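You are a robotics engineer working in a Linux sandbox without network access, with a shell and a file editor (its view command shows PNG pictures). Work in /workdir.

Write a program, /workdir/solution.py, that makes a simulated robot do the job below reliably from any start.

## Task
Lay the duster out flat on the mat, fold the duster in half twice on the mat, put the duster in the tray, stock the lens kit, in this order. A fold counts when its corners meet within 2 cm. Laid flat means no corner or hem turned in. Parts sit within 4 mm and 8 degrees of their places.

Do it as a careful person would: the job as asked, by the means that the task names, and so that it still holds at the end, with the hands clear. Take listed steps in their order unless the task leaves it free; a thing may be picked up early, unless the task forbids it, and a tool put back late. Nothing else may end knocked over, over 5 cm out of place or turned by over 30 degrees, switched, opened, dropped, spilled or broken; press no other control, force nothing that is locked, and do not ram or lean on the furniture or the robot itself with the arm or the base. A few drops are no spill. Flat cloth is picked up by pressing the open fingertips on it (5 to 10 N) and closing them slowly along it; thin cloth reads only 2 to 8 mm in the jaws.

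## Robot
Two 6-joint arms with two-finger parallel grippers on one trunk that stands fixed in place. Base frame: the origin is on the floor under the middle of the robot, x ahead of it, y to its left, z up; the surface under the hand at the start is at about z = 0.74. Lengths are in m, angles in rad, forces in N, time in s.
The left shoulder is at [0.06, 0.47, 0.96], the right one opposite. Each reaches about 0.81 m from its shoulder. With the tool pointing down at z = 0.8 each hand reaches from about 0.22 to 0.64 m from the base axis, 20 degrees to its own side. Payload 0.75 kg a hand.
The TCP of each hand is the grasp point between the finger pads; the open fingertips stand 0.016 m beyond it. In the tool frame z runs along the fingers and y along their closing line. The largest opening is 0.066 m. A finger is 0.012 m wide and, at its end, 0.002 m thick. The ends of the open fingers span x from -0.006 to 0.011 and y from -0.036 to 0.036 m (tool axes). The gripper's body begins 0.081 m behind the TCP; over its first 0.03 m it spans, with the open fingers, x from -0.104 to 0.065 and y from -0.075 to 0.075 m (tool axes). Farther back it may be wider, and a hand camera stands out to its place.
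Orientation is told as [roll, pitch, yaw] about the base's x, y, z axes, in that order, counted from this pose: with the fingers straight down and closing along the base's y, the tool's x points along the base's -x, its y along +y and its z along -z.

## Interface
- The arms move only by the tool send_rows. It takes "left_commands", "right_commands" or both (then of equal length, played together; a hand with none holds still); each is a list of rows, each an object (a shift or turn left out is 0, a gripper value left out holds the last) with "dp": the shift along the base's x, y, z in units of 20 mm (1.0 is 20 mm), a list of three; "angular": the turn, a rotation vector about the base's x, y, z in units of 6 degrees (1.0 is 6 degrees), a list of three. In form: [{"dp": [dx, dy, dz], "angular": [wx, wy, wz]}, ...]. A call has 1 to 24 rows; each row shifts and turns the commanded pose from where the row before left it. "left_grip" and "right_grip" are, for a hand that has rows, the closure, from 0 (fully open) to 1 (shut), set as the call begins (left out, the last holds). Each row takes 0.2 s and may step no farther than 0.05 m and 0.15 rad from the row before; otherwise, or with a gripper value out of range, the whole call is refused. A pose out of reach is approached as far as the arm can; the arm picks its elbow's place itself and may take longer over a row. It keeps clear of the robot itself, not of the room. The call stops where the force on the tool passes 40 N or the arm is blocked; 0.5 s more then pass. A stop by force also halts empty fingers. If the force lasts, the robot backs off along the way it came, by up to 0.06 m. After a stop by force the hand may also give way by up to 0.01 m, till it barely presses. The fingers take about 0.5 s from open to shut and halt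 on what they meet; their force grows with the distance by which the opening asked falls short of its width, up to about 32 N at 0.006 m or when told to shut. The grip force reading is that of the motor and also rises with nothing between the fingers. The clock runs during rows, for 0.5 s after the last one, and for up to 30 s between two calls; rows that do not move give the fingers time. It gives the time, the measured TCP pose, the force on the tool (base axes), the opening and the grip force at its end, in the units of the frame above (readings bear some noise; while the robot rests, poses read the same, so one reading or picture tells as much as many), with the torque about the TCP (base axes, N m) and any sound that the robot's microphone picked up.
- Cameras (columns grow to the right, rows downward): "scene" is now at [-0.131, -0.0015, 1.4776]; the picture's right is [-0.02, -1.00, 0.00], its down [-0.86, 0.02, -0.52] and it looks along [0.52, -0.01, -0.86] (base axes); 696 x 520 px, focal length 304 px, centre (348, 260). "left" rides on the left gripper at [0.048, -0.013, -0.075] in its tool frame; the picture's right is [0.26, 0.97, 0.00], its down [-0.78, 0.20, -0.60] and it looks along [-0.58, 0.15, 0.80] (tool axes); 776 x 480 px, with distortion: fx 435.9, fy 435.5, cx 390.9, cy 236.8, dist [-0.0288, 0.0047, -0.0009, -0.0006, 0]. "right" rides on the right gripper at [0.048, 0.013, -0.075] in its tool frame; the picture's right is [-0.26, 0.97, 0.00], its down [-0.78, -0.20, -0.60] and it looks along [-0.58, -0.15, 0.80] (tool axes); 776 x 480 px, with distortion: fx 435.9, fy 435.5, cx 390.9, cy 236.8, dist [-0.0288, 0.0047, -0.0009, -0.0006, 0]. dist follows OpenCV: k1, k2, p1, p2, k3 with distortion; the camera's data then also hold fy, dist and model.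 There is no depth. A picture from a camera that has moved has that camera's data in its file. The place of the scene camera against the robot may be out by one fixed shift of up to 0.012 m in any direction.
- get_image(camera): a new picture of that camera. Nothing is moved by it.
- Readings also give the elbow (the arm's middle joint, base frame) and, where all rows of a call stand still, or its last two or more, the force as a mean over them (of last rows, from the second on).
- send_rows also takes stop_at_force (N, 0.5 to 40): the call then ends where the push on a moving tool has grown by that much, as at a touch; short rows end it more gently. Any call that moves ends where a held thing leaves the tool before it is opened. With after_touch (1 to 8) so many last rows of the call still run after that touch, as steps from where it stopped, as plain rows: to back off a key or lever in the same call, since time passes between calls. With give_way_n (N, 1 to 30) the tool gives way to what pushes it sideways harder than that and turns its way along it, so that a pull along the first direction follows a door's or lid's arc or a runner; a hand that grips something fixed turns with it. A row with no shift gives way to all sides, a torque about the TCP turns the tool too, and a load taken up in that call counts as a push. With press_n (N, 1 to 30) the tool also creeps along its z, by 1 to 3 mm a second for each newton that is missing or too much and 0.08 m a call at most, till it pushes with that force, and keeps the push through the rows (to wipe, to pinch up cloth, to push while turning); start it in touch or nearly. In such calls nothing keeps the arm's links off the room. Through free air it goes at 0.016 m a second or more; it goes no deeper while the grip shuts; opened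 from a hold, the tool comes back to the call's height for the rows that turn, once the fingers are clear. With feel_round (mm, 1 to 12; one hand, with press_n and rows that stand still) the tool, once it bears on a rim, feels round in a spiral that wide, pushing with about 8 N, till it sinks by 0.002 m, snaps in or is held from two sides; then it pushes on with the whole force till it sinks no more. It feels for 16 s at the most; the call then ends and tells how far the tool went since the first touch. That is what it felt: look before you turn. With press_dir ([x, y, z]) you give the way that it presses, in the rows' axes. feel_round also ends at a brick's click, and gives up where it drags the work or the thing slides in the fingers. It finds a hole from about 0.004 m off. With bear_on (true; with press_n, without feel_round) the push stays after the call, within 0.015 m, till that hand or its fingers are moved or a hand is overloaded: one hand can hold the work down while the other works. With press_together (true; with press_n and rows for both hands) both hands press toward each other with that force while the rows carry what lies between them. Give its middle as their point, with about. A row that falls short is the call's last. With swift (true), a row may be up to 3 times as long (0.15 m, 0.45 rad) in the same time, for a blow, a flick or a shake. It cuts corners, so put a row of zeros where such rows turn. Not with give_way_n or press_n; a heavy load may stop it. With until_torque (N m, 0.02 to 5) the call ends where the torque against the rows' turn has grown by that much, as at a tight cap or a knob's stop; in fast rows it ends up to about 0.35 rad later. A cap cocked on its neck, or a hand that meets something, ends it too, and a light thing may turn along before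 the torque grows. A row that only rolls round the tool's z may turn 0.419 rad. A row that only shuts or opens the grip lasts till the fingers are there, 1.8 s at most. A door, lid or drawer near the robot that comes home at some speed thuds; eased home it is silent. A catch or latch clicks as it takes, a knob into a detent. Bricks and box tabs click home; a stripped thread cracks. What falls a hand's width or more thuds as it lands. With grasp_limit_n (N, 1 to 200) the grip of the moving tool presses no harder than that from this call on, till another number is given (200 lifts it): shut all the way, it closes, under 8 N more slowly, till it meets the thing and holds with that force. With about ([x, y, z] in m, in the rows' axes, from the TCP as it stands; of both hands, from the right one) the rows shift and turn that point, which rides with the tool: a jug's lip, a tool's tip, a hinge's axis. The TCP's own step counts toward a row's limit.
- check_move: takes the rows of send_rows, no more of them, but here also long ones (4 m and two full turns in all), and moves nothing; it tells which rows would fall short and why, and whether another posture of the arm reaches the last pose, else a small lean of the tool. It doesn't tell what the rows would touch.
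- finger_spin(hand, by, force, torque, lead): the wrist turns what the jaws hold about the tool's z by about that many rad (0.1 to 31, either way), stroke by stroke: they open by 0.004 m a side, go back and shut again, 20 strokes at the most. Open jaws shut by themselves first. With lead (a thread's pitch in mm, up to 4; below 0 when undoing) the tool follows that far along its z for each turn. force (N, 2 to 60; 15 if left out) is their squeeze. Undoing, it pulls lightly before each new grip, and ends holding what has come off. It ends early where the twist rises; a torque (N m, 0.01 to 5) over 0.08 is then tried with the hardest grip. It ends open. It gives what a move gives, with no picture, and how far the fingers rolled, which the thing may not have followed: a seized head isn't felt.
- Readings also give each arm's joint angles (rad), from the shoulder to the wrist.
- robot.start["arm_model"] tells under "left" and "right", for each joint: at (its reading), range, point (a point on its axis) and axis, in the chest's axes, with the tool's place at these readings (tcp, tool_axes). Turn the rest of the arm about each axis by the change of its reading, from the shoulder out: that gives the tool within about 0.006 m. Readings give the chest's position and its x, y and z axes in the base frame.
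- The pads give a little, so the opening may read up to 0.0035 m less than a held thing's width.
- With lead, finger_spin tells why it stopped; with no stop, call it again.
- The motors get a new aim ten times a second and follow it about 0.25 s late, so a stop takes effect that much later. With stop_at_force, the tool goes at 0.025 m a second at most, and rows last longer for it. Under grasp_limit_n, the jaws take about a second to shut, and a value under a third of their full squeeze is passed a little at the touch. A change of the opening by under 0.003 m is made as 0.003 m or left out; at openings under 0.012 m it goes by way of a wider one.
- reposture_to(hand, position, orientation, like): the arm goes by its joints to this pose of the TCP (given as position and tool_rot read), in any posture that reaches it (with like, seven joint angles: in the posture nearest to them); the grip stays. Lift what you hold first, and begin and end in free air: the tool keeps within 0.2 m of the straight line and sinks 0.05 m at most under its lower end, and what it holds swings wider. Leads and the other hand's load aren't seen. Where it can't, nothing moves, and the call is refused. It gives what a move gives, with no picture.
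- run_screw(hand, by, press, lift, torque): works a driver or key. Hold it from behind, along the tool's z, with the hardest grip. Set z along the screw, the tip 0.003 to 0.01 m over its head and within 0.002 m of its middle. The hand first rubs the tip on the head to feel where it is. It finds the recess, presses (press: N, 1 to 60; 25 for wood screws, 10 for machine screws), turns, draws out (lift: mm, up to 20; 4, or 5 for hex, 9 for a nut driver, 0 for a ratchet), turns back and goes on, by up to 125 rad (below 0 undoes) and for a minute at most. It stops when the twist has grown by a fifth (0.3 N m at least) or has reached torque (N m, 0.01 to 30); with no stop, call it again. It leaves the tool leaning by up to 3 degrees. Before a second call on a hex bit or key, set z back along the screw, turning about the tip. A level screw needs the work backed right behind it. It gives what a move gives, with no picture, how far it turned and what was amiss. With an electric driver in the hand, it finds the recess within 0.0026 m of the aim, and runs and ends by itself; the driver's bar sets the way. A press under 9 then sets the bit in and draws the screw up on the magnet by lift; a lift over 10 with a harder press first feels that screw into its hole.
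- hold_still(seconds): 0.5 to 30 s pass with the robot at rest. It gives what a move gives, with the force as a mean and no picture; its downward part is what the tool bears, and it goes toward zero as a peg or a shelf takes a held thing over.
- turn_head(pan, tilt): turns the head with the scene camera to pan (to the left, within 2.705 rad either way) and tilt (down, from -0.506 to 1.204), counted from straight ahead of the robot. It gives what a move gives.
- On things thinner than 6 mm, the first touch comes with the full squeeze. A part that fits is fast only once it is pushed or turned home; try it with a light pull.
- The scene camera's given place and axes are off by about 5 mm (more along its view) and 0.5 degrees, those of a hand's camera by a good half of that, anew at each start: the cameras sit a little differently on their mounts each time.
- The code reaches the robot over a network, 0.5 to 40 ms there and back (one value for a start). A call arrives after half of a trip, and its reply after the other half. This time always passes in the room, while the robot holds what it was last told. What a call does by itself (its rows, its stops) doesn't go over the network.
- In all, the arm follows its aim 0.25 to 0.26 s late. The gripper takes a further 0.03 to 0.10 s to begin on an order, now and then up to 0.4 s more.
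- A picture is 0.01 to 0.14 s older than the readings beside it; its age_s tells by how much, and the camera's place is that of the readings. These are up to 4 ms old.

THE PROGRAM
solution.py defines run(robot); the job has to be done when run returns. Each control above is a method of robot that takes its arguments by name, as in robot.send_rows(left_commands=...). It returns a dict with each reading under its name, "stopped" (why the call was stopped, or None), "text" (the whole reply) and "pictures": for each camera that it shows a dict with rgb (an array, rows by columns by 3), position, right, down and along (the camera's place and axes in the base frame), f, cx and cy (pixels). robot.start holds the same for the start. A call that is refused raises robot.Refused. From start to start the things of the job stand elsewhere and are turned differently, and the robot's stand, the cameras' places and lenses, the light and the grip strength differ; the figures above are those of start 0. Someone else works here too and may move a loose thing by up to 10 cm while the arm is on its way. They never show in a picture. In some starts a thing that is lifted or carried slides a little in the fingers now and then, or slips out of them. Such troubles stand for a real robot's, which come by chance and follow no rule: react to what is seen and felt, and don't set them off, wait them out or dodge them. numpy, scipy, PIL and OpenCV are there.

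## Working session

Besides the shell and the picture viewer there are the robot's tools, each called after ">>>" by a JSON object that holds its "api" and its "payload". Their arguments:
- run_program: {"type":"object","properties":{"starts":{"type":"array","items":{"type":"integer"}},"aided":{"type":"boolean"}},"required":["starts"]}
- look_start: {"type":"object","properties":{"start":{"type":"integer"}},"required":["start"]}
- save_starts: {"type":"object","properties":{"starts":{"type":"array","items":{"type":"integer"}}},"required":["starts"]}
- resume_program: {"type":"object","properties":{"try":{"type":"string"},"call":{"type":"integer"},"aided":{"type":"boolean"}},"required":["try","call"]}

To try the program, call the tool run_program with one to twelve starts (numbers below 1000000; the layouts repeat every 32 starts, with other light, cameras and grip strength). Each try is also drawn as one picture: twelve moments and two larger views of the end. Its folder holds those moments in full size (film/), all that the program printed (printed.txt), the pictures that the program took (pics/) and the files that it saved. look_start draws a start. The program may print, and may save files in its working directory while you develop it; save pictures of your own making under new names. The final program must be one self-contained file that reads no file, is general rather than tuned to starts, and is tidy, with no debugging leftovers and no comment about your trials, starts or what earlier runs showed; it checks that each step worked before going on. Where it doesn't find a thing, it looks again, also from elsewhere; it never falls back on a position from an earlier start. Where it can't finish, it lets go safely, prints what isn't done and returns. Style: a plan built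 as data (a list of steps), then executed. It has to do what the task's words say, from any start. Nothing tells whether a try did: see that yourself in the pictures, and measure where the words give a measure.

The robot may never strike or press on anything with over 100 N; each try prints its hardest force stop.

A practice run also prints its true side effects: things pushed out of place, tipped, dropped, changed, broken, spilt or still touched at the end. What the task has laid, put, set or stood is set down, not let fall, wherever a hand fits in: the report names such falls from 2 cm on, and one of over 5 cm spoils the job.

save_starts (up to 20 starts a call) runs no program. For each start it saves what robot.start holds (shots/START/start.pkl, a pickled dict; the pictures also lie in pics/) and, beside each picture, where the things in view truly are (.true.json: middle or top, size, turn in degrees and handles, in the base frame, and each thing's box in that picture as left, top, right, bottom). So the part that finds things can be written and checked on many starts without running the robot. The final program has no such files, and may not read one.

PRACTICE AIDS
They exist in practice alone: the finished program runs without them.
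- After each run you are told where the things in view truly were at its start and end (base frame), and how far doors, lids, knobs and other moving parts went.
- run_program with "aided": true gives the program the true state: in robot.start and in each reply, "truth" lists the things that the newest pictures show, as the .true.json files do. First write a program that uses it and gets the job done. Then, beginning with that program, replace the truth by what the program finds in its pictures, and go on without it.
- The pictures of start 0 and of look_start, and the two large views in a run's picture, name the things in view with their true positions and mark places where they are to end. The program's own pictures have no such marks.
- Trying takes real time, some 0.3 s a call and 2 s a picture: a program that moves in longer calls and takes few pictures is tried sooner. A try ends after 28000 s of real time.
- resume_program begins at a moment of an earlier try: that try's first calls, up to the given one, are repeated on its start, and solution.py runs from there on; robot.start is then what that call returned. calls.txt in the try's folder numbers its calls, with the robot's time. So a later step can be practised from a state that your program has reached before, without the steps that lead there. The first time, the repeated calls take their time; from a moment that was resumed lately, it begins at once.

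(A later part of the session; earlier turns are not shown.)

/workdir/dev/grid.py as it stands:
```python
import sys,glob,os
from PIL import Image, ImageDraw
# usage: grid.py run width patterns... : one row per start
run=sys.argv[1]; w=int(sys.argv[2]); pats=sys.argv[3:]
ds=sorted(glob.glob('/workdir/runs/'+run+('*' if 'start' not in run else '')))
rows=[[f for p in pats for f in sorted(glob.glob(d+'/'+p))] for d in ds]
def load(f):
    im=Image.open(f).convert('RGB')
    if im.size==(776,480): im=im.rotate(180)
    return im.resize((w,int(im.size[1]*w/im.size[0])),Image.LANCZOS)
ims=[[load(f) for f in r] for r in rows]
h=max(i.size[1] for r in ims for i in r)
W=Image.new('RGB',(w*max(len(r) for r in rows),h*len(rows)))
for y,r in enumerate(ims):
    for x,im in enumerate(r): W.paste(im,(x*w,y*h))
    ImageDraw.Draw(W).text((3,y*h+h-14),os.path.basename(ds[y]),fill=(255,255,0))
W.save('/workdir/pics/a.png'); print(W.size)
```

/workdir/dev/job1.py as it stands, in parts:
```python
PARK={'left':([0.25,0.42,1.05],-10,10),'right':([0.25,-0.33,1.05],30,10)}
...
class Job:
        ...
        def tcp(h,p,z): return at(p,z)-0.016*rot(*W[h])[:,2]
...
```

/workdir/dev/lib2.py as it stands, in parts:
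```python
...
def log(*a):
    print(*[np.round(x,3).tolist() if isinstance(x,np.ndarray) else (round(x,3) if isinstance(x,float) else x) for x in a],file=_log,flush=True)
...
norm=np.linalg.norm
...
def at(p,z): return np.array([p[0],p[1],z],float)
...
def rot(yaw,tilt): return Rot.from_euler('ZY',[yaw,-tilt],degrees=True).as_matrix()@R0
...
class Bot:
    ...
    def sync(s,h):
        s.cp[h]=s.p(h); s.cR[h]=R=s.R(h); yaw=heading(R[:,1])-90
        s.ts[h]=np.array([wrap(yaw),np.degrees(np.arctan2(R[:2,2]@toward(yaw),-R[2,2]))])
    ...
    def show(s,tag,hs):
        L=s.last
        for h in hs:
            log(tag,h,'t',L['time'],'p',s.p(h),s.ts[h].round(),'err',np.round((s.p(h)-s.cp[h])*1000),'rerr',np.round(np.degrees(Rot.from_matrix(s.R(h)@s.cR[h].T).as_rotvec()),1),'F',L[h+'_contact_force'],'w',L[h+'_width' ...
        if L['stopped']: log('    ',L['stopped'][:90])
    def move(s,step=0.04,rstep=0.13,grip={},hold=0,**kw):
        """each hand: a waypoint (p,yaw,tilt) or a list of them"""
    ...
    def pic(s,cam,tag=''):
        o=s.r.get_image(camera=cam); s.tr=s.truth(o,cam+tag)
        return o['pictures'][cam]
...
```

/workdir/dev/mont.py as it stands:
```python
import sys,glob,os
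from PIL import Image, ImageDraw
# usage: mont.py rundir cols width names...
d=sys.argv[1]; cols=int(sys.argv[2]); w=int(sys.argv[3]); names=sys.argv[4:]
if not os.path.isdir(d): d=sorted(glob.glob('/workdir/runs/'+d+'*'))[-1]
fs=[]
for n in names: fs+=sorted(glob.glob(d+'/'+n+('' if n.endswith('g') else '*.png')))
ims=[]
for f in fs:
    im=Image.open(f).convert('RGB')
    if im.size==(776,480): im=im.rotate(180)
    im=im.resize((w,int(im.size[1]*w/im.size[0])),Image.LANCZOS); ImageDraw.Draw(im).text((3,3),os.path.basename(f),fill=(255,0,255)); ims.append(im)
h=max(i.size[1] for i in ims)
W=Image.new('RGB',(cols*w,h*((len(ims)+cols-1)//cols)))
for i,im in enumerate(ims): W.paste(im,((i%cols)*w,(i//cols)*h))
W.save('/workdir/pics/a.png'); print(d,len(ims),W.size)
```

```bash
cd /workdir; python3 dev/mont.py 010_start0 6 300 'h0'; cut -c1-220 runs/010_start0/log.txt | head -120
```

```text
/workdir/runs/010_start0 24 (1800, 1200)
move left t 2.6 p [0.252, 0.419, 1.06] [-10.0, 10.0] err [2.0, -1.0, 10.0] rerr [-1.0, 0.2, 0.1] F [2.3, -0.2, 0.8] w 0.066 0.2
move right t 2.6 p [0.252, -0.33, 1.056] [30.0, 10.0] err [3.0, 0.0, 6.0] rerr [0.6, -0.2, -0.5] F [2.0, 0.8, 0.6] w 0.066 0.1
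   duster scene [[0.46, 0.122, 0.741], [0.512, 0.048, 0.754], [0.449, -0.105, 0.743], [0.418, 0.025, 0.745]] 0.19 0.803 rt 4
mat [0.458, 0.088]
   duster sceneit0 [[0.46, 0.122, 0.741], [0.512, 0.048, 0.754], [0.449, -0.105, 0.743], [0.418, 0.025, 0.745]] 0.19 0.803 rt 4
move left t 7.7 p [0.517, 0.124, 0.806] [-101.0, 3.0] err [-2.0, 5.0, 5.0] rerr [0.1, 2.3, 0.3] F [0.2, 0.0, 0.7] w 0.066 0.1
move right t 7.7 p [0.477, -0.108, 0.806] [79.0, 0.0] err [2.0, -2.0, 5.0] rerr [0.7, 0.7, 0.1] F [0.9, 0.1, 0.1] w 0.066 0.0
   duster left [[0.46, 0.122, 0.741], [0.512, 0.048, 0.754], [0.449, -0.105, 0.743], [0.418, 0.025, 0.745]] 0.19 0.803 rt 8
refine left [0.526, 0.125] [-0.011, -0.0]
   duster right [[0.46, 0.122, 0.741], [0.512, 0.048, 0.754], [0.449, -0.105, 0.743], [0.418, 0.025, 0.745]] 0.19 0.803 rt 9
refine right [0.478, -0.115] [-0.001, 0.004]
move left t 8.9 p [0.505, 0.12, 0.776] [-101.0, 3.0] err [1.0, 7.0, 5.0] rerr [0.2, 2.2, 0.1] F [0.7, 0.0, 0.9] w 0.04 0.1
move right t 8.9 p [0.472, -0.101, 0.773] [79.0, 0.0] err [1.0, -5.0, 2.0] rerr [0.5, 1.1, 0.0] F [-0.7, -1.1, 0.4] w 0.04 0.0
move left t 10.2 p [0.507, 0.12, 0.761] [-101.0, 3.0] err [3.0, 11.0, 11.0] rerr [-0.2, 2.0, 0.6] F [-3.2, 7.8, 7.5] w 0.04 0.2
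move right t 10.2 p [0.472, -0.102, 0.76] [79.0, 0.0] err [1.0, -8.0, 10.0] rerr [0.4, 1.3, -0.7] F [-8.9, -10.0, 15.6] w 0.041 2.8
at left [2.531, 6.488, 3.822]
   duster left [[0.459, 0.118, 0.741], [0.511, 0.048, 0.756], [0.449, -0.105, 0.741], [0.417, 0.025, 0.745]] 0.2 0.8 rt 17
at right [0.657, -4.95, 3.0]
   duster right [[0.459, 0.118, 0.741], [0.511, 0.048, 0.756], [0.449, -0.105, 0.741], [0.417, 0.025, 0.745]] 0.2 0.8 rt 18
move left t 11.6 p [0.508, 0.12, 0.76] [-101.0, 3.0] err [4.0, 11.0, 10.0] rerr [-0.3, 1.9, 1.0] F [-1.8, 6.1, 7.8] w 0.002 32.0
move right t 11.6 p [0.476, -0.102, 0.76] [79.0, 0.0] err [5.0, -8.0, 10.0] rerr [0.5, 0.7, -0.7] F [-6.9, -8.5, 13.7] w 0.002 32.0
move left t 12.7 p [0.5, 0.121, 0.794] [-101.0, 3.0] err [-4.0, 13.0, -16.0] rerr [1.5, 3.9, 0.4] F [0.1, 0.6, -1.3] w 0.002 32.4
move right t 12.7 p [0.467, -0.105, 0.791] [79.0, 0.0] err [-4.0, -12.0, -19.0] rerr [-1.2, 2.7, -0.3] F [0.4, -1.4, -1.6] w 0.002 32.8
   duster left [[0.476, 0.121, 0.741], [0.509, 0.039, 0.753], [0.45, -0.115, 0.748], [0.414, 0.019, 0.741]] 0.19 0.806 rt 30
   duster right [[0.476, 0.121, 0.741], [0.51, 0.04, 0.752], [0.45, -0.115, 0.749], [0.414, 0.019, 0.741]] 0.19 0.807 rt 31
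move left t 13.7 p [0.503, 0.121, 0.844] [-101.0, 3.0] err [-0.0, 13.0, -16.0] rerr [1.4, 3.8, 0.7] F [1.3, 1.7, -1.4] w 0.002 32.3
move right t 13.7 p [0.47, -0.105, 0.84] [79.0, 0.0] err [-1.0, -12.0, -20.0] rerr [-1.2, 2.8, -0.4] F [-0.4, -1.9, -1.7] w 0.002 32.1
move left t 16.2 p [0.286, 0.19, 1.105] [-70.0, 10.0] err [-2.0, -4.0, 5.0] rerr [0.1, 1.7, -0.3] F [1.8, -1.9, 1.5] w 0.002 32.1
move right t 16.2 p [0.289, -0.019, 1.09] [70.0, 10.0] err [1.0, 1.0, -10.0] rerr [-0.9, 1.2, 0.5] F [0.0, -0.5, -2.8] w 0.002 32.3
move left t 17.3 p [0.285, 0.196, 1.104] [-70.0, 10.0] err [-3.0, 0.0, 4.0] rerr [0.0, 1.9, -0.3] F [-1.1, 3.1, -2.5] w 0.002 31.9
move right t 17.3 p [0.289, -0.021, 1.092] [70.0, 10.0] err [1.0, 0.0, -8.0] rerr [-0.8, 1.0, 0.4] F [-2.8, -5.1, -3.1] w 0.002 31.6
     stopped in row 3 (right hand): the force on the tool changed by as much as was asked; the 
span 0.229 0.218 0.217
   duster scenehang [[0.295, 0.182, 1.046], [0.364, 0.161, 0.886], [0.281, -0.018, 1.043], [0.231, 0.052, 0.981]] 0.2 1.107 rt 52
move left t 22.0 p [0.54, 0.193, 0.85] [-60.0, 10.0] err [-8.0, -0.0, 0.0] rerr [-0.3, 2.0, -0.7] F [-3.2, 2.7, -0.4] w 0.002 32.2
move right t 22.0 p [0.542, -0.02, 0.838] [60.0, 23.0] err [-6.0, -0.0, -12.0] rerr [-0.7, 1.4, 0.7] F [-0.7, -0.5, 0.5] w 0.002 32.2
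move left t 24.1 p [0.538, 0.195, 0.85] [-60.0, 10.0] err [-10.0, 1.0, 0.0] rerr [0.0, 2.6, -0.8] F [-0.8, -0.1, -0.4] w 0.066 0.1
move right t 24.1 p [0.542, -0.019, 0.839] [60.0, 23.0] err [-6.0, 1.0, -11.0] rerr [-0.4, 1.4, 0.8] F [0.0, 0.3, 0.2] w 0.066 0.0
move left t 27.6 p [0.252, 0.415, 1.059] [-10.0, 10.0] err [2.0, -5.0, 9.0] rerr [-1.2, 0.1, -0.8] F [1.5, -0.8, 1.9] w 0.066 0.1
move right t 27.6 p [0.25, -0.324, 1.05] [30.0, 10.0] err [-0.0, 6.0, -0.0] rerr [0.3, 0.4, 1.3] F [0.9, 1.9, 0.5] w 0.066 0.1
   duster sceneit1 [[0.533, 0.189, 0.742], [0.456, 0.159, 0.746], [0.564, -0.052, 0.741], [0.46, 0.054, 0.743]] 0.28 0.794 rt 78
move left t 31.3 p [0.592, 0.225, 0.805] [-93.0, 15.0] err [-1.0, 3.0, 5.0] rerr [-0.1, 2.1, 0.2] F [0.1, -0.3, -0.2] w 0.066 0.1
move right t 31.3 p [0.574, -0.059, 0.791] [67.0, 39.0] err [0.0, -2.0, -6.0] rerr [-0.4, 0.5, 0.7] F [0.6, -0.3, 0.8] w 0.066 0.1
   duster left [[0.533, 0.189, 0.742], [0.456, 0.159, 0.746], [0.561, -0.052, 0.742], [0.459, 0.055, 0.743]] 0.28 0.794 rt 82
refine left [0.6, 0.225] [-0.039, -0.007]
   duster right [[0.533, 0.189, 0.742], [0.456, 0.159, 0.746], [0.561, -0.052, 0.742], [0.459, 0.055, 0.743]] 0.28 0.794 rt 83
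refine right [0.585, -0.055] [0.024, 0.032]
move left t 32.6 p [0.563, 0.214, 0.761] [-93.0, 15.0] err [-5.0, 5.0, -9.0] rerr [0.5, 3.5, 0.2] F [5.3, -2.6, -1.0] w 0.04 0.1
move right t 32.6 p [0.59, -0.04, 0.765] [67.0, 39.0] err [1.0, -6.0, -3.0] rerr [0.1, 0.7, 0.3] F [-4.4, -3.9, 6.2] w 0.04 0.8
move left t 33.9 p [0.569, 0.209, 0.761] [-93.0, 15.0] err [-3.0, 5.0, 11.0] rerr [0.1, 2.5, 0.1] F [-12.4, 6.2, 12.8] w 0.038 0.1
move right t 33.9 p [0.597, -0.032, 0.764] [67.0, 41.0] err [9.0, -2.0, 18.0] rerr [1.4, -0.6, -0.1] F [-6.7, -7.9, 16.9] w 0.04 1.1
at left [0.283, 0.942, 4.245]
   duster left [[0.535, 0.184, 0.742], [0.456, 0.159, 0.746], [0.583, -0.032, 0.741], [0.459, 0.054, 0.743]] 0.27 0.788 rt 92
at right [7.862, 1.738, 10.966]
   duster right [[0.535, 0.184, 0.742], [0.456, 0.159, 0.746], [0.583, -0.032, 0.741], [0.459, 0.054, 0.743]] 0.27 0.788 rt 93
move left t 35.5 p [0.57, 0.206, 0.761] [-93.0, 15.0] err [-2.0, 2.0, 11.0] rerr [-0.4, 2.1, -0.0] F [-4.7, 1.9, 9.0] w 0.003 31.8
move right t 35.5 p [0.59, -0.022, 0.764] [67.0, 41.0] err [1.0, 8.0, 17.0] rerr [1.6, -0.8, 1.0] F [-6.8, -6.3, 16.3] w 0.002 31.9
move left t 36.6 p [0.563, 0.209, 0.794] [-93.0, 15.0] err [-9.0, 5.0, -16.0] rerr [0.5, 4.0, -0.3] F [-0.7, 0.7, -2.2] w 0.003 31.8
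move right t 36.6 p [0.581, -0.031, 0.779] [67.0, 41.0] err [-7.0, -1.0, -28.0] rerr [-1.0, 1.7, 1.2] F [5.4, 3.4, -2.2] w 0.002 31.9
   duster left [[0.55, 0.181, 0.757], [0.456, 0.159, 0.746], [0.574, -0.036, 0.757], [0.459, 0.054, 0.743]] 0.26 0.812 rt 103
   duster right [[0.55, 0.181, 0.757], [0.456, 0.159, 0.746], [0.574, -0.036, 0.757], [0.459, 0.054, 0.743]] 0.26 0.812 rt 104
move left t 37.6 p [0.564, 0.209, 0.843] [-93.0, 15.0] err [-8.0, 4.0, -16.0] rerr [0.5, 4.0, -0.3] F [0.9, 0.2, -1.3] w 0.003 32.1
move right t 37.6 p [0.58, -0.032, 0.823] [67.0, 41.0] err [-8.0, -2.0, -33.0] rerr [-1.5, 2.4, 1.1] F [0.2, 0.5, -2.4] w 0.002 32.4
move left t 40.4 p [0.283, 0.2, 1.104] [-70.0, 10.0] err [1.0, -6.0, 4.0] rerr [-0.2, 1.9, 0.0] F [2.4, -2.0, 0.9] w 0.003 32.8
move right t 40.4 p [0.285, -0.02, 1.085] [70.0, 10.0] err [3.0, 0.0, -15.0] rerr [-1.1, 1.5, 0.6] F [-0.6, -1.5, -3.1] w 0.002 32.0
move left t 41.5 p [0.282, 0.206, 1.103] [-70.0, 10.0] err [0.0, 0.0, 3.0] rerr [0.1, 1.9, -0.3] F [-1.4, 1.2, -1.7] w 0.003 32.5
move right t 41.5 p [0.284, -0.022, 1.087] [70.0, 10.0] err [2.0, 0.0, -13.0] rerr [-1.3, 1.4, 0.7] F [-2.2, -5.3, -2.1] w 0.002 32.0
     stopped in row 3 (right hand): the force on the tool changed by as much as was asked; the 
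span 0.241 0.229 0.228
   duster scenehang [[0.288, 0.178, 1.063], [0.266, 0.183, 0.922], [0.28, -0.036, 1.075], [0.247, 0.096, 0.876]] 0.17 1.121 rt 122
move left t 46.0 p [0.534, 0.205, 0.85] [-60.0, 10.0] err [-8.0, -0.0, 0.0] rerr [-0.5, 1.9, -0.7] F [-3.6, 0.5, 0.0] w 0.003 31.7
move right t 46.0 p [0.539, -0.024, 0.833] [60.0, 21.0] err [-3.0, -4.0, -17.0] rerr [-1.2, 1.9, 0.8] F [-6.0, -5.2, -0.6] w 0.002 31.7
move left t 47.2 p [0.535, 0.204, 0.85] [-60.0, 10.0] err [-7.0, -1.0, 0.0] rerr [-0.4, 1.9, -0.7] F [-4.9, 1.9, -0.3] w 0.066 0.1
move right t 47.2 p [0.54, -0.022, 0.832] [60.0, 21.0] err [-2.0, -2.0, -18.0] rerr [-1.0, 1.7, 0.9] F [-0.1, -0.1, 0.3] w 0.066 0.1
move left t 50.6 p [0.25, 0.418, 1.059] [-10.0, 10.0] err [1.0, -2.0, 9.0] rerr [-1.2, 0.2, -0.6] F [0.7, -0.9, 1.0] w 0.066 0.1
move right t 50.6 p [0.256, -0.327, 1.043] [30.0, 10.0] err [6.0, 3.0, -7.0] rerr [0.4, 1.1, 1.4] F [1.5, 1.1, 1.4] w 0.066 0.0
   duster sceneit2 [[0.523, 0.185, 0.742], [0.409, 0.181, 0.744], [0.534, -0.054, 0.742], [0.353, 0.093, 0.742]] 0.45 0.779 rt 144
move left t 54.2 p [0.354, 0.094, 0.81] [-36.0, 0.0] err [-4.0, -1.0, 9.0] rerr [-0.6, 0.5, -0.1] F [0.7, -0.2, 0.5] w 0.066 0.1
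move right t 54.2 p [0.54, -0.051, 0.783] [-6.0, 42.0] err [-1.0, -3.0, -14.0] rerr [-0.7, 1.2, 0.8] F [-0.2, -0.2, 0.9] w 0.066 0.1
   duster left [[0.523, 0.185, 0.742], [0.409, 0.181, 0.744], [0.534, -0.054, 0.742], [0.353, 0.093, 0.742]] 0.45 0.779 rt 148
refine left [0.348, 0.093] [0.008, -0.002]
   duster right [[0.523, 0.185, 0.742], [0.409, 0.181, 0.744], [0.534, -0.054, 0.742], [0.353, 0.093, 0.742]] 0.45 0.779 rt 149
refine right [0.556, -0.058] [0.027, -0.028]
move left t 55.6 p [0.365, 0.096, 0.776] [-36.0, 0.0] err [-7.0, 3.0, 5.0] rerr [-0.3, 0.9, 0.1] F [-1.9, 2.3, 0.7] w 0.04 0.1
move right t 55.6 p [0.56, -0.066, 0.758] [-6.0, 42.0] err [-7.0, 4.0, -9.0] rerr [-0.0, 0.6, 1.3] F [-4.3, -3.7, 6.4] w 0.04 0.1
move left t 56.9 p [0.369, 0.093, 0.759] [-36.0, 0.0] err [-8.0, 3.0, 9.0] rerr [-0.3, 0.9, 0.1] F [-6.7, 5.6, 9.6] w 0.04 0.5
move right t 56.9 p [0.57, -0.058, 0.757] [-6.0, 42.0] err [-2.0, 14.0, 11.0] rerr [0.9, -1.1, 2.2] F [-7.6, -4.7, 15.6] w 0.04 0.0
at left [-3.168, 0.541, 2.2]
   duster left [[0.523, 0.185, 0.742], [0.409, 0.18, 0.745], [0.556, -0.058, 0.751], [0.357, 0.088, 0.742]] 0.45 0.779 rt 158
at right [2.944, 11.179, 3.91]
   duster right [[0.523, 0.185, 0.742], [0.409, 0.18, 0.744], [0.556, -0.058, 0.751], [0.357, 0.088, 0.742]] 0.45 0.779 rt 159
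move left t 58.3 p [0.377, 0.098, 0.759] [-36.0, 0.0] err [-1.0, 7.0, 9.0] rerr [-0.2, 0.7, 0.8] F [-2.0, 6.5, 7.6] w 0.001 31.8
move right t 58.3 p [0.571, -0.053, 0.757] [-6.0, 42.0] err [-1.0, 19.0, 11.0] rerr [1.3, -1.5, 2.9] F [-1.3, 2.9, 12.9] w 0.009 32.1
move left t 59.4 p [0.374, 0.098, 0.803] [-36.0, 0.0] err [-3.0, 7.0, -7.0] rerr [0.4, 1.5, 0.6] F [1.4, -1.5, -1.2] w 0.001 32.5
move right t 59.4 p [0.562, -0.066, 0.776] [-6.0, 42.0] err [-10.0, 7.0, -30.0] rerr [-0.8, 1.8, 2.0] F [2.0, 5.9, -1.8] w 0.002 32.4
   duster left [[0.52, 0.173, 0.743], [0.407, 0.173, 0.747], [0.55, -0.058, 0.759], [0.372, 0.099, 0.788]] 0.4 0.797 rt 169
   duster right [[0.52, 0.173, 0.743], [0.407, 0.173, 0.747], [0.55, -0.059, 0.759], [0.372, 0.099, 0.788]] 0.4 0.797 rt 170
move left t 60.4 p [0.375, 0.096, 0.852] [-36.0, 0.0] err [-2.0, 6.0, -8.0] rerr [0.5, 1.6, 0.4] F [0.9, -1.6, -0.3] w 0.001 31.9
move right t 60.4 p [0.561, -0.067, 0.82] [-6.0, 42.0] err [-11.0, 5.0, -36.0] rerr [-1.6, 2.4, 1.7] F [-0.8, 0.5, -1.7] w 0.002 32.6
move left t 63.6 p [0.276, 0.202, 1.106] [-70.0, 10.0] err [-6.0, -13.0, 6.0] rerr [-1.0, 2.2, -1.1] F [0.7, -9.4, 1.4] w 0.001 31.8
move right t 63.6 p [0.28, -0.015, 1.086] [70.0, 10.0] err [-2.0, 5.0, -14.0] rerr [-0.4, 1.6, 0.8] F [-2.0, 2.3, -2.6] w 0.002 32.2
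move left t 64.6 p [0.271, 0.201, 1.104] [-70.0, 10.0] err [-11.0, 0.0, 4.0] rerr [-1.4, 2.6, -2.0] F [-1.3, 0.2, -1.1] w 0.001 31.7
move right t 64.6 p [0.278, -0.013, 1.085] [70.0, 10.0] err [-4.0, 0.0, -15.0] rerr [-0.2, 1.6, 1.2] F [-2.2, -2.0, -2.8] w 0.002 32.1
     stopped in row 2 (right hand): the force on the tool changed by as much as was asked; the 
span 0.25 0.216 0.215
   duster scenehang [[0.257, 0.204, 0.806], [0.264, -0.06, 0.798], [0.274, -0.028, 1.071], [0.271, 0.201, 1.089]] 0.07 1.1 rt 190
move left t 69.2 p [0.525, 0.192, 0.851] [-60.0, 10.0] err [-17.0, 0.0, 1.0] rerr [-1.5, 2.5, -2.2] F [-3.7, 1.2, 0.7] w 0.001 32.0
move right t 69.2 p [0.532, -0.022, 0.835] [60.0, 21.0] err [-10.0, -2.0, -15.0] rerr [0.3, 1.5, 1.5] F [1.2, 1.7, 0.5] w 0.002 32.1
move left t 70.4 p [0.527, 0.194, 0.85] [-60.0, 10.0] err [-15.0, 3.0, 0.0] rerr [-1.5, 2.5, -1.9] F [-4.2, 1.7, 0.5] w 0.066 0.0
move right t 70.4 p [0.533, -0.024, 0.834] [60.0, 21.0] err [-9.0, -4.0, -16.0] rerr [-0.2, 1.6, 1.4] F [-2.0, -2.2, 0.4] w 0.066 0.1
move left t 73.7 p [0.244, 0.418, 1.06] [-10.0, 10.0] err [-6.0, -2.0, 10.0] rerr [-2.1, -0.4, -2.0] F [0.7, -0.1, 2.4] w 0.066 0.0
move right t 73.7 p [0.249, -0.329, 1.044] [30.0, 10.0] err [-1.0, 1.0, -6.0] rerr [1.1, 0.2, 1.4] F [1.8, 1.2, 0.9] w 0.066 0.0
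   duster sceneit3 [[0.273, 0.204, 0.741], [0.267, -0.057, 0.748], [0.556, -0.053, 0.742], [0.533, 0.188, 0.753]] 0.74 0.78 rt 213
move left t 77.3 p [0.269, 0.196, 0.811] [-91.0, 0.0] err [-9.0, 3.0, 10.0] rerr [-0.6, 2.9, -0.4] F [0.7, -0.6, 1.1] w 0.066 0.1
move right t 77.3 p [0.267, -0.055, 0.792] [89.0, 0.0] err [-6.0, -7.0, -9.0] rerr [-0.6, 2.0, 0.2] F [-1.4, -3.8, -0.4] w 0.066 0.0
   duster left [[0.273, 0.204, 0.741], [0.267, -0.057, 0.748], [0.556, -0.053, 0.742], [0.533, 0.188, 0.753]] 0.74 0.78 rt 216
refine left [0.27, 0.2] [0.002, 0.001]
   duster right [[0.273, 0.204, 0.741], [0.267, -0.057, 0.748], [0.556, -0.053, 0.742], [0.533, 0.188, 0.753]] 0.74 0.78 rt 217
refine right [0.266, -0.055] [0.001, 0.003]
move left t 78.5 p [0.271, 0.195, 0.778] [-91.0, 0.0] err [-13.0, 4.0, 7.0] rerr [-0.2, 2.8, -1.2] F [-2.1, 1.1, 1.7] w 0.04 0.0
```

View /workdir/pics/a.png

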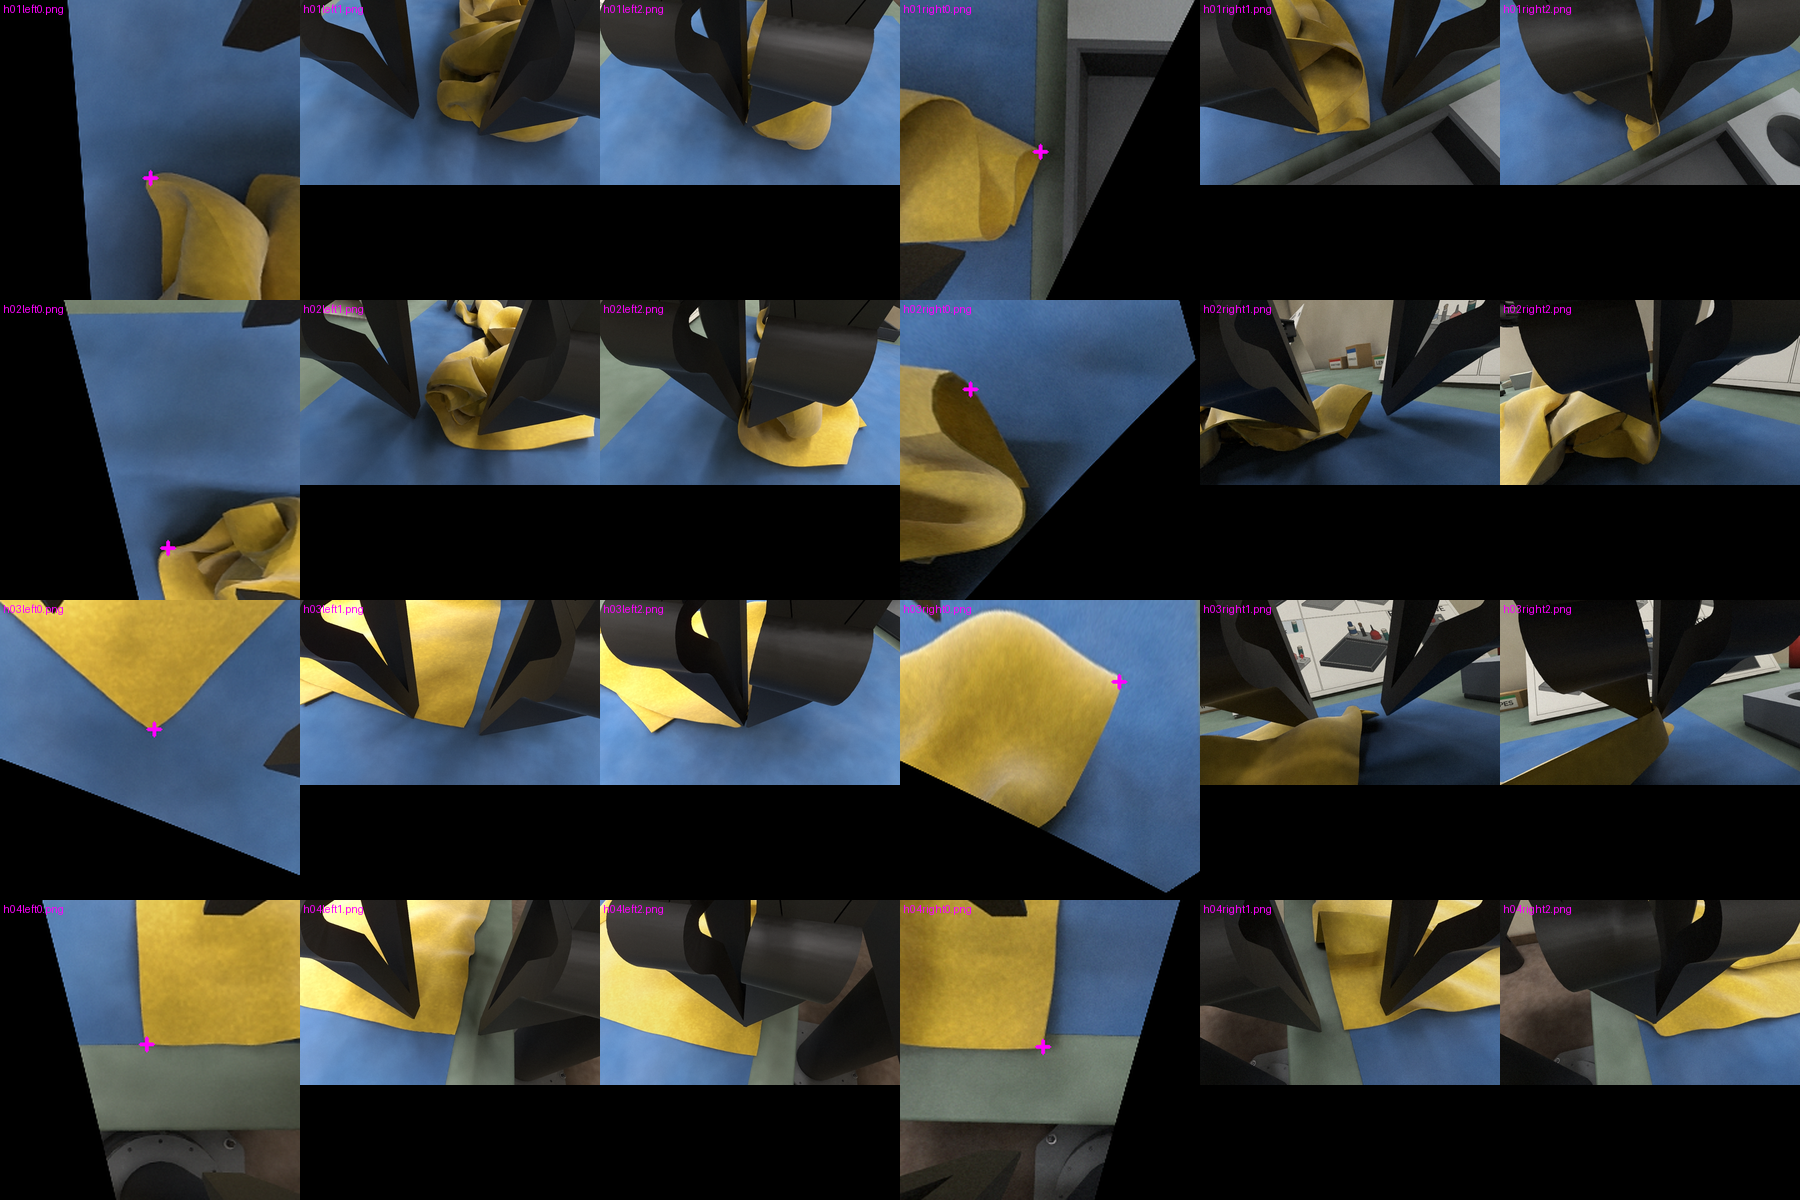

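```bash
cd /workdir; cut -c1-220 runs/010_start0/log.txt | sed -n 120,140p; grep -h -B3 -A1 "40 N\|passe" runs/010_start*/log.txt | cut -c1-220 | head -40; python3 dev/grid.py 010 300 'v*.png'
```

```text
move left t 78.5 p [0.271, 0.195, 0.778] [-91.0, 0.0] err [-13.0, 4.0, 7.0] rerr [-0.2, 2.8, -1.2] F [-2.1, 1.1, 1.7] w 0.04 0.0
move right t 78.5 p [0.271, -0.05, 0.76] [89.0, 0.0] err [-8.0, -8.0, -11.0] rerr [-0.7, 2.0, 0.7] F [-1.5, -2.7, 1.6] w 0.04 0.1
move left t 79.8 p [0.281, 0.192, 0.76] [-91.0, 0.0] err [-13.0, 5.0, 10.0] rerr [-0.2, 2.9, -1.1] F [-5.5, 5.6, 12.6] w 0.039 0.1
move right t 79.8 p [0.277, -0.042, 0.759] [89.0, 0.0] err [-8.0, -6.0, 9.0] rerr [-0.2, 1.7, 0.6] F [-11.4, -19.7, 31.2] w 0.038 0.0
at left [-4.06, 2.309, 2.9]
   duster left [[0.273, 0.204, 0.741], [0.27, -0.051, 0.742], [0.556, -0.053, 0.742], [0.533, 0.188, 0.753]] 0.74 0.78 rt 224
at right [-2.35, -0.071, 2.3]
   duster right [[0.273, 0.204, 0.741], [0.27, -0.051, 0.742], [0.556, -0.053, 0.742], [0.533, 0.188, 0.753]] 0.74 0.78 rt 225
move left t 81.2 p [0.285, 0.191, 0.759] [-91.0, 0.0] err [-9.0, 4.0, 9.0] rerr [-0.6, 2.5, -0.8] F [-0.6, 2.7, 6.7] w 0.0 24.8
move right t 81.2 p [0.289, -0.039, 0.76] [89.0, 0.0] err [4.0, -3.0, 10.0] rerr [1.2, 1.0, 0.1] F [-3.3, -11.0, 24.1] w 0.0 21.4
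move left t 82.3 p [0.282, 0.194, 0.808] [-91.0, 0.0] err [-12.0, 7.0, -2.0] rerr [0.5, 3.7, -0.8] F [0.3, -0.1, -0.8] w 0.0 25.4
move right t 82.3 p [0.28, -0.046, 0.788] [89.0, 0.0] err [-4.0, -10.0, -22.0] rerr [-1.2, 2.5, 0.5] F [0.5, 0.4, -2.1] w 0.0 21.5
   duster left [[0.271, 0.205, 0.741], [0.283, -0.039, 0.75], [0.556, -0.053, 0.742], [0.532, 0.188, 0.753]] 0.74 0.78 rt 234
   duster right [[0.271, 0.205, 0.741], [0.283, -0.039, 0.75], [0.556, -0.053, 0.742], [0.532, 0.188, 0.753]] 0.74 0.78 rt 235
move left t 83.3 p [0.282, 0.194, 0.859] [-91.0, 0.0] err [-12.0, 7.0, -1.0] rerr [0.5, 3.7, -0.9] F [-0.3, -0.2, -1.1] w 0.0 24.5
move right t 83.3 p [0.28, -0.047, 0.835] [89.0, 0.0] err [-5.0, -10.0, -25.0] rerr [-1.5, 2.8, 0.6] F [-0.1, -0.1, -1.6] w 0.0 21.8
move left t 85.5 p [0.284, 0.205, 1.105] [-70.0, 10.0] err [-5.0, -2.0, 5.0] rerr [-0.8, 2.2, -1.4] F [1.4, -1.5, 1.1] w 0.0 24.9
move right t 85.5 p [0.288, -0.023, 1.089] [70.0, 10.0] err [-1.0, -3.0, -11.0] rerr [-0.3, 1.7, 1.1] F [-1.6, -4.4, -3.6] w 0.0 21.7
move left t 86.7 p [0.282, 0.213, 1.104] [-70.0, 10.0] err [-6.0, 0.0, 4.0] rerr [-0.8, 2.4, -1.5] F [-1.3, 1.8, -1.5] w 0.0 23.7
move right t 86.7 p [0.288, -0.027, 1.083] [70.0, 10.0] err [-1.0, 0.0, -17.0] rerr [-0.9, 2.1, 1.1] F [-3.2, -4.7, -2.4] w 0.0 21.7
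     stopped in row 3 (right hand): the force on the tool changed by as much as was asked; the 
move right t 8.8 p [0.491, 0.036, 0.766] [67.0, 30.0] err [1.0, -11.0, -2.0] rerr [-0.7, 0.0, -0.7] F [-4.0, -5.9, 3.1] w 0.04 0.5
move left t 10.4 p [0.58, 0.26, 0.757] [67.0, 1.0] err [0.0, 0.0, 0.0] rerr [0.0, 0.0, 0.0] F [0.1, -0.6, 2.9] w 0.041 1.6
move right t 10.4 p [0.499, 0.044, 0.767] [66.0, 30.0] err [0.0, 0.0, 0.0] rerr [0.0, 0.0, 0.0] F [2.4, 1.5, 5.3] w 0.04 0.4
     stopped in row 4 (right hand): the force on the tool passed its limit at 40 N (the reading
at left [-0.75, 0.506, -0.4]
--
   duster right [[0.339, 0.089, 0.741], [0.315, 0.042, 0.741], [0.568, -0.014, 0.744], [0.476, 0.007, 0.741]] 0.33 0.767 rt 122
move left t 61.1 p [0.62, 0.089, 0.758] [-22.0, 45.0] err [0.0, 0.0, 0.0] rerr [0.0, 0.0, 0.0] F [0.9, -1.5, 1.8] w 0.018 0.0
move right t 61.1 p [0.32, 0.058, 0.76] [9.0, 0.0] err [0.0, 0.0, 0.0] rerr [0.0, 0.0, 0.0] F [-1.5, -2.2, -0.1] w 0.0 15.9
     stopped in row 1 (left hand): the force on the tool passed its limit at 40 N (the readings
move left t 62.3 p [0.619, 0.094, 0.802] [-22.0, 45.0] err [-1.0, 5.0, -16.0] rerr [1.2, 1.6, 0.7] F [1.2, -0.5, -2.9] w 0.018 0.1
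--
   duster right [[0.551, 0.156, 0.751], [0.462, 0.168, 0.741], [0.623, -0.044, 0.743], [0.57, 0.045, 0.741]] 0.32 0.796 rt 101
move left t 40.4 p [0.474, 0.157, 0.757] [-58.0, -1.0] err [0.0, 0.0, 0.0] rerr [0.0, 0.0, 0.0] F [1.1, 0.1, 3.0] w 0.0 22.8
move right t 40.4 p [0.603, -0.05, 0.76] [72.0, 49.0] err [0.0, 0.0, 0.0] rerr [0.0, 0.0, 0.0] F [-4.3, -1.4, 1.5] w 0.002 33.2
     stopped in row 1 (right hand): the force on the tool passed its limit at 40 N (the reading
move left t 41.6 p [0.469, 0.16, 0.805] [-58.0, -1.0] err [-6.0, 2.0, -12.0] rerr [1.0, 1.4, -0.3] F [0.5, -1.1, -1.6] w 0.0 22.9
(1500, 1800)
```

View /workdir/pics/a.png

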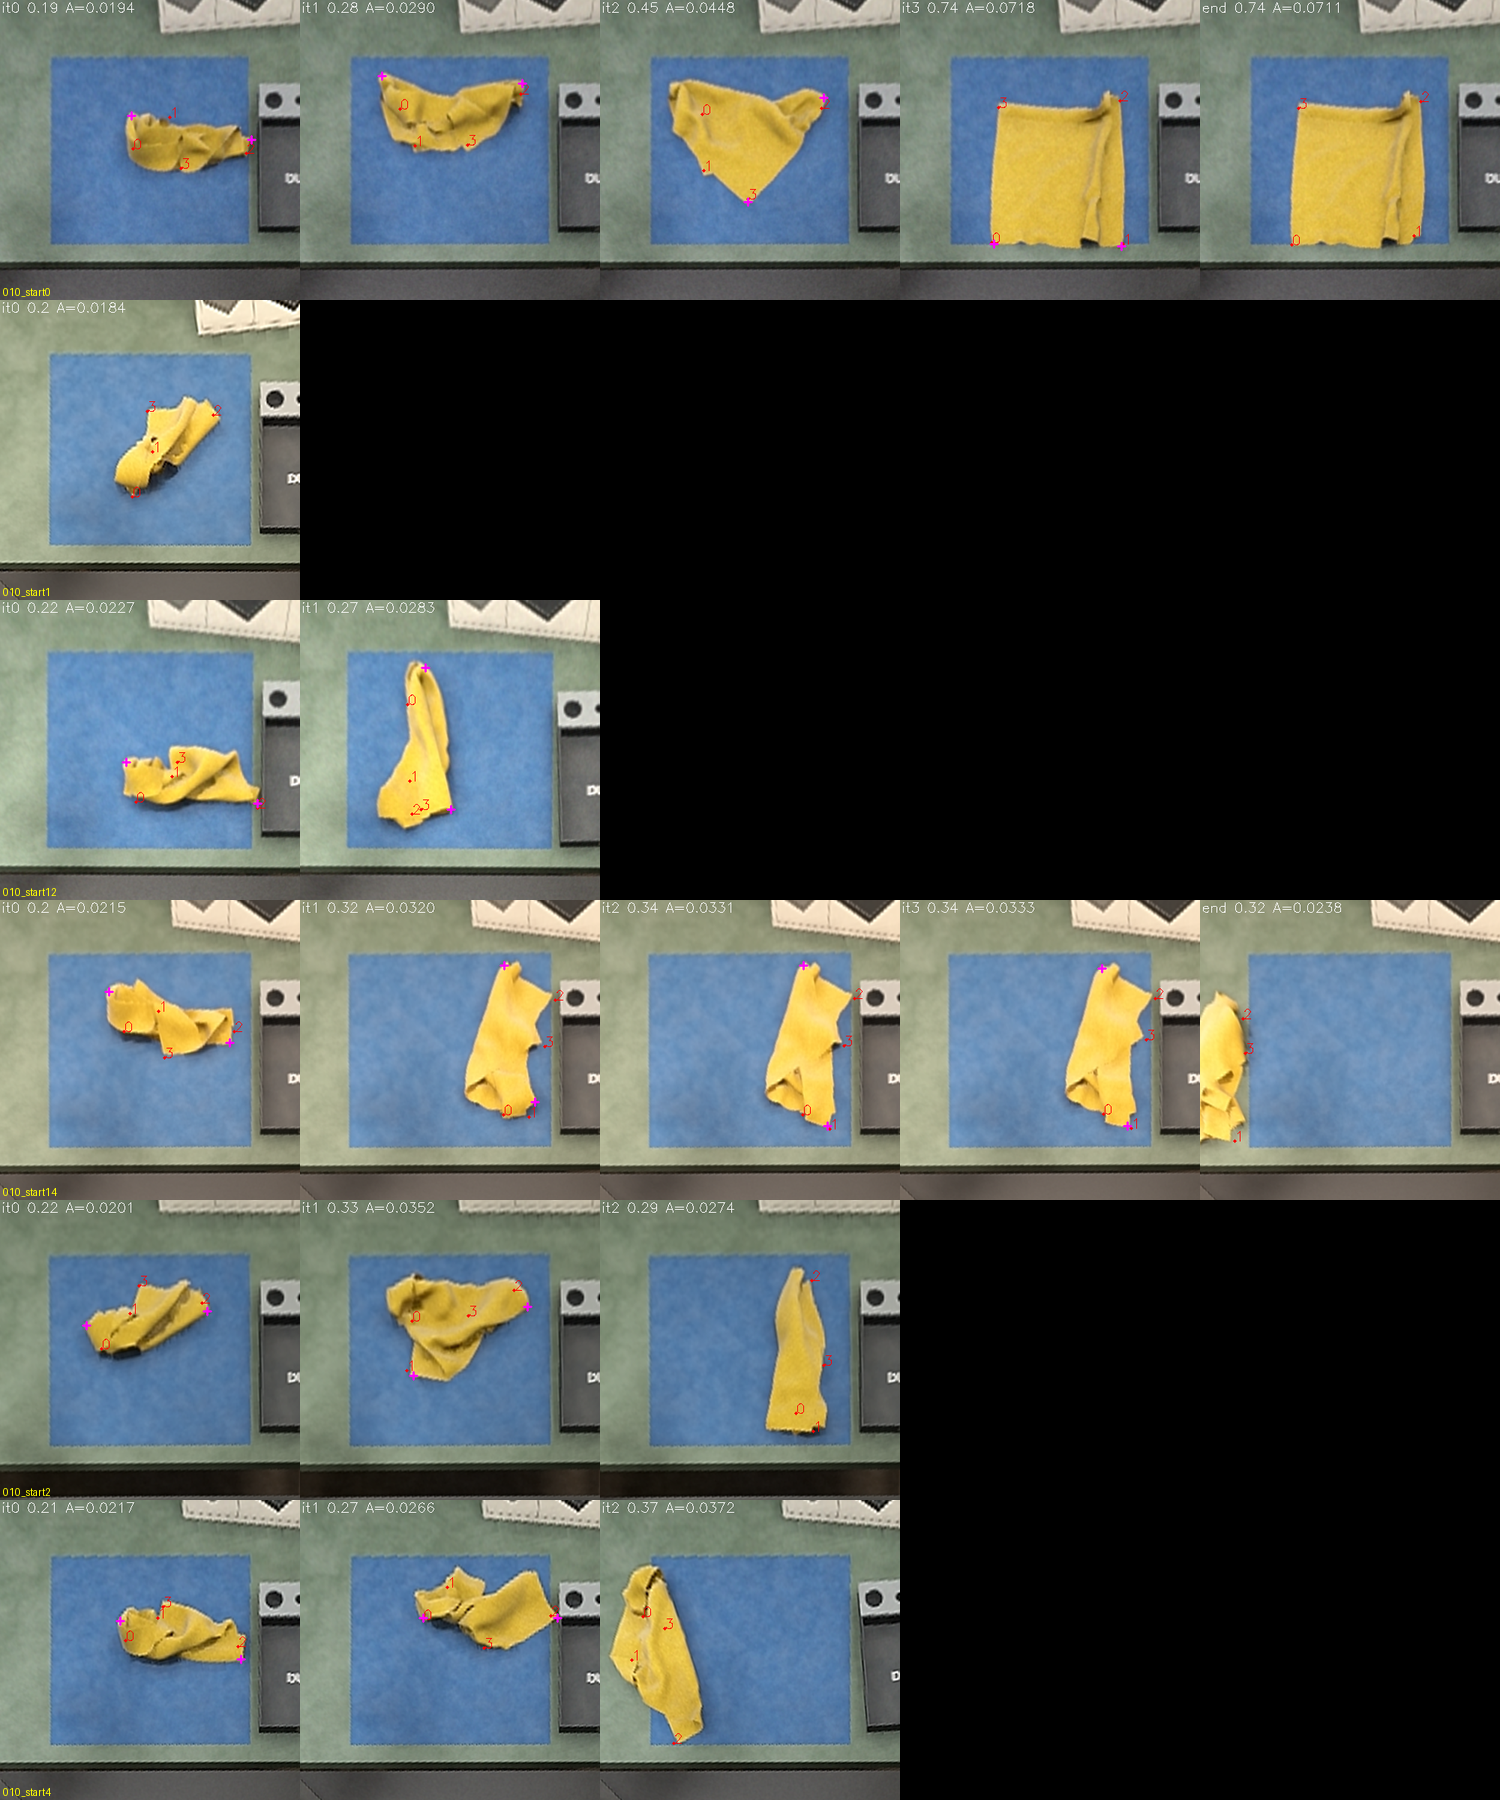

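```bash
cd /workdir; cut -c1-150 runs/010_start0/calls.txt | sed -n 60,80p; python3 - <<'E'
import json,glob
t=json.load(open(sorted(glob.glob('shots/0/pics/*scene*.true.json'))[0]))
for x in (t if isinstance(t,list) else t.get('things',t)): print(json.dumps(x)[:600])
E
python3 - <<'E'
import json,glob,collections
c=collections.defaultdict(list)
for s in range(32):
    t=json.load(open(sorted(glob.glob(f'/workdir/shots/{s}/pics/*scene*.true.json'))[0]))
    t=t if isinstance(t,list) else t.get('things',t)
    m=[x for x in t if x['name']=='mat']
    c[str([round(v,3) for v in (m[0].get('middle') or m[0].get('top'))[:2]]) if m else None].append(s)
for k,v in c.items(): print(k,v)
E
```

```text
60 73.7 s send_rows
61 73.7 s get_image
62 77.3 s send_rows
63 77.3 s get_image
64 77.3 s get_image
65 78.5 s send_rows
66 79.8 s send_rows
67 79.8 s get_image
68 79.8 s get_image
69 81.2 s send_rows
70 82.3 s send_rows
71 82.3 s get_image
72 82.4 s get_image
73 83.3 s send_rows
74 85.5 s send_rows
75 86.7 s send_rows
76 86.7 s get_image
77 91.2 s send_rows
78 92.3 s send_rows
79 95.9 s send_rows
80 95.9 s get_image
{"name": "duster", "centre": [0.465, 0.035, 0.756], "corners": [[0.449, -0.105, 0.743], [0.477, -0.115, 0.741], [0.514, 0.131, 0.749], [0.442, 0.126, 0.747]], "top_z": 0.803, "own_corners": [[0.46, 0.122, 0.741], [0.512, 0.048, 0.754], [0.449, -0.105, 0.743], [0.418, 0.025, 0.745]], "lies_open": 0.19, "box": [300, 202, 380, 232]}
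{"name": "mat", "top": [0.463, 0.089, 0.741], "size": [0.4, 0.38], "yaw": -90.0}
{"name": "tray", "top": [0.403, -0.236, 0.744], "size": [0.206, 0.206], "yaw": -90.0}
{"name": "lens spray bottle", "centre": [0.498, -0.416, 0.788], "size": [0.032, 0.032, 0.096], "yaw": -163.0, "tilt": 0, "foot_top_z": [0.74, 0.836], "box": [469, 186, 489, 213]}
{"name": "lens brush", "centre": [0.546, -0.381, 0.79], "size": [0.016, 0.016, 0.101], "yaw": -57.0, "tilt": 0, "foot_top_z": [0.74, 0.841], "box": [457, 174, 472, 200]}
{"name": "air blower", "centre": [0.737, -0.421, 0.79], "size": [0.042, 0.042, 0.1], "yaw": 53.0, "tilt": 0, "foot_top_z": [0.74, 0.84], "box": [454, 145, 470, 162]}
{"name": "swab tube", "centre": [0.309, -0.417, 0.78], "size": [0.024, 0.024, 0.081], "yaw": 154.0, "tilt": 0, "foot_top_z": [0.74, 0.821], "box": [486, 240, 507, 263]}
{"name": "tray", "centre": [0.435, -0.236, 0.752], "size": [0.216, 0.28, 0.024], "yaw": -90.0, "tilt": 0, "foot_top_z": [0.74, 0.764], "box": [382, 187, 468, 266]}
[0.463, 0.089] [0, 3, 7, 11, 16, 25, 29]
[0.463, 0.189] [1, 4, 5, 10, 13, 14, 15, 18, 19, 20, 22, 26, 27]
[0.513, 0.089] [2, 9, 24]
None [6, 17, 28, 31]
[0.513, 0.239] [8]
[0.463, 0.139] [12, 21, 23]
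[0.463, 0.289] [30]
```

```bash
cd /workdir; cat > dev/e6.py <<'E'
def settle(b,goal,tol=0.0015,n=3):
    """goal: hand -> (p,yaw,tilt) as it should read"""
    for i in range(n):
        rows={}; worst=0
        for h,(p,yaw,tilt) in goal.items():
            e=np.asarray(p)-b.p(h); w=Rot.from_matrix(rot(yaw,tilt)@b.R(h).T)
            worst=max(worst,norm(e),0.08*w.magnitude())
            rows[h]=(e,w)
        if worst<tol: break
        a={}
        for h,(e,w) in rows.items():
            a[h+'_commands']=[{'dp':list(e/0.02),'angular':list(np.degrees(w.as_rotvec())/6)}]
            b.cp[h]=b.cp[h]+e; b.cR[h]=w.as_matrix()@b.cR[h]
        b.last=b.r.send_rows(**a)
        for h,(p,yaw,tilt) in goal.items(): log('  settle',h,(b.p(h)-p)*1000,np.degrees(Rot.from_matrix(b.R(h)@rot(yaw,tilt).T).as_rotvec()).round(1))
def still(b,hs,n,grip=None,d=(0,0,0),**kw):
    a={h+'_commands':[{'dp':list(np.array(d)/0.02/n)}]*n for h in hs}
    for h in hs: b.cp[h]=b.cp[h]+d
    if grip is not None: a.update({h+'_grip':grip for h in hs})
    b.last=b.r.send_rows(**a,**kw); b.show('still',hs)
    return b.last
def run(robot):
    b=Bot(robot)
    tests=[('left',(0.32,0.175),0,0,0.035,'press_fast'),('left',(0.38,0.175),0,0,0.035,'press_slow'),('left',(0.44,0.175),0,0,0.035,'pos_fast'),
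           ('left',(0.34,0.19),-90,0,0.035,'press_slow'),('left',(0.42,0.19),-90,0,0.035,'press_fast'),('left',(0.38,0.195),0,0,0.035,'press_slow'),
           ('right',(0.33,0.07),60,15,0.035,'press_slow'),('right',(0.42,0.09),55,35,0.035,'press_slow')]
    for n,(h,p,yaw,tilt,op,how) in enumerate(tests):
        log('=== test',n,h,p,yaw,tilt,op,how)
        R=rot(yaw,tilt); tcp=lambda z: at(p,z)-0.016*R[:,2]
        b.move(**{h:[(at(b.cp[h],max(b.cp[h][2],0.82)),),(tcp(0.80),yaw,tilt),(tcp(0.765),yaw,tilt)]},grip={h:1-op/0.066},grasp_limit_n=200)
        settle(b,{h:(tcp(0.755),yaw,tilt)})
        if how.startswith('press'):
            still(b,[h],6,press_n=8,press_dir=[0,0,-1])
            if n==0: log(b.last['text'])
            kw=dict(press_n=8,press_dir=[0,0,-1])
        else:
            still(b,[h],3,d=(0,0,-0.025)); kw={}
        cv2.imwrite(f't{n}a.png',b.pic(h)['rgb'][...,::-1])
        if how.endswith('slow'): kw['grasp_limit_n']=7
        still(b,[h],8 if how.endswith('slow') else 3,grip=1,**kw)
        if n==0: log(b.last['text'])
        still(b,[h],3,d=(0,0,0.05),grip=1,grasp_limit_n=200)
        cv2.imwrite(f't{n}b.png',b.pic(h)['rgb'][...,::-1])
        b.sync(h)
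        b.move(**{h:(tcp(0.738),yaw,tilt)},step=0.015)
        still(b,[h],3,grip=1-op/0.066)
        b.move(**{h:(tcp(0.79),yaw,tilt)},step=0.02)
        cv2.imwrite(f't{n}c.png',b.pic(h)['rgb'][...,::-1])
        if n==5: b.move(left=PARK['left'])
def run(robot,run=run):
    try: run(robot)
    except Exception:
        import traceback; log(traceback.format_exc()); print('EXC')
E
cat dev/lib2.py dev/vis1.py dev/job1.py dev/e6.py > solution.py
```

```text
(no output)
```

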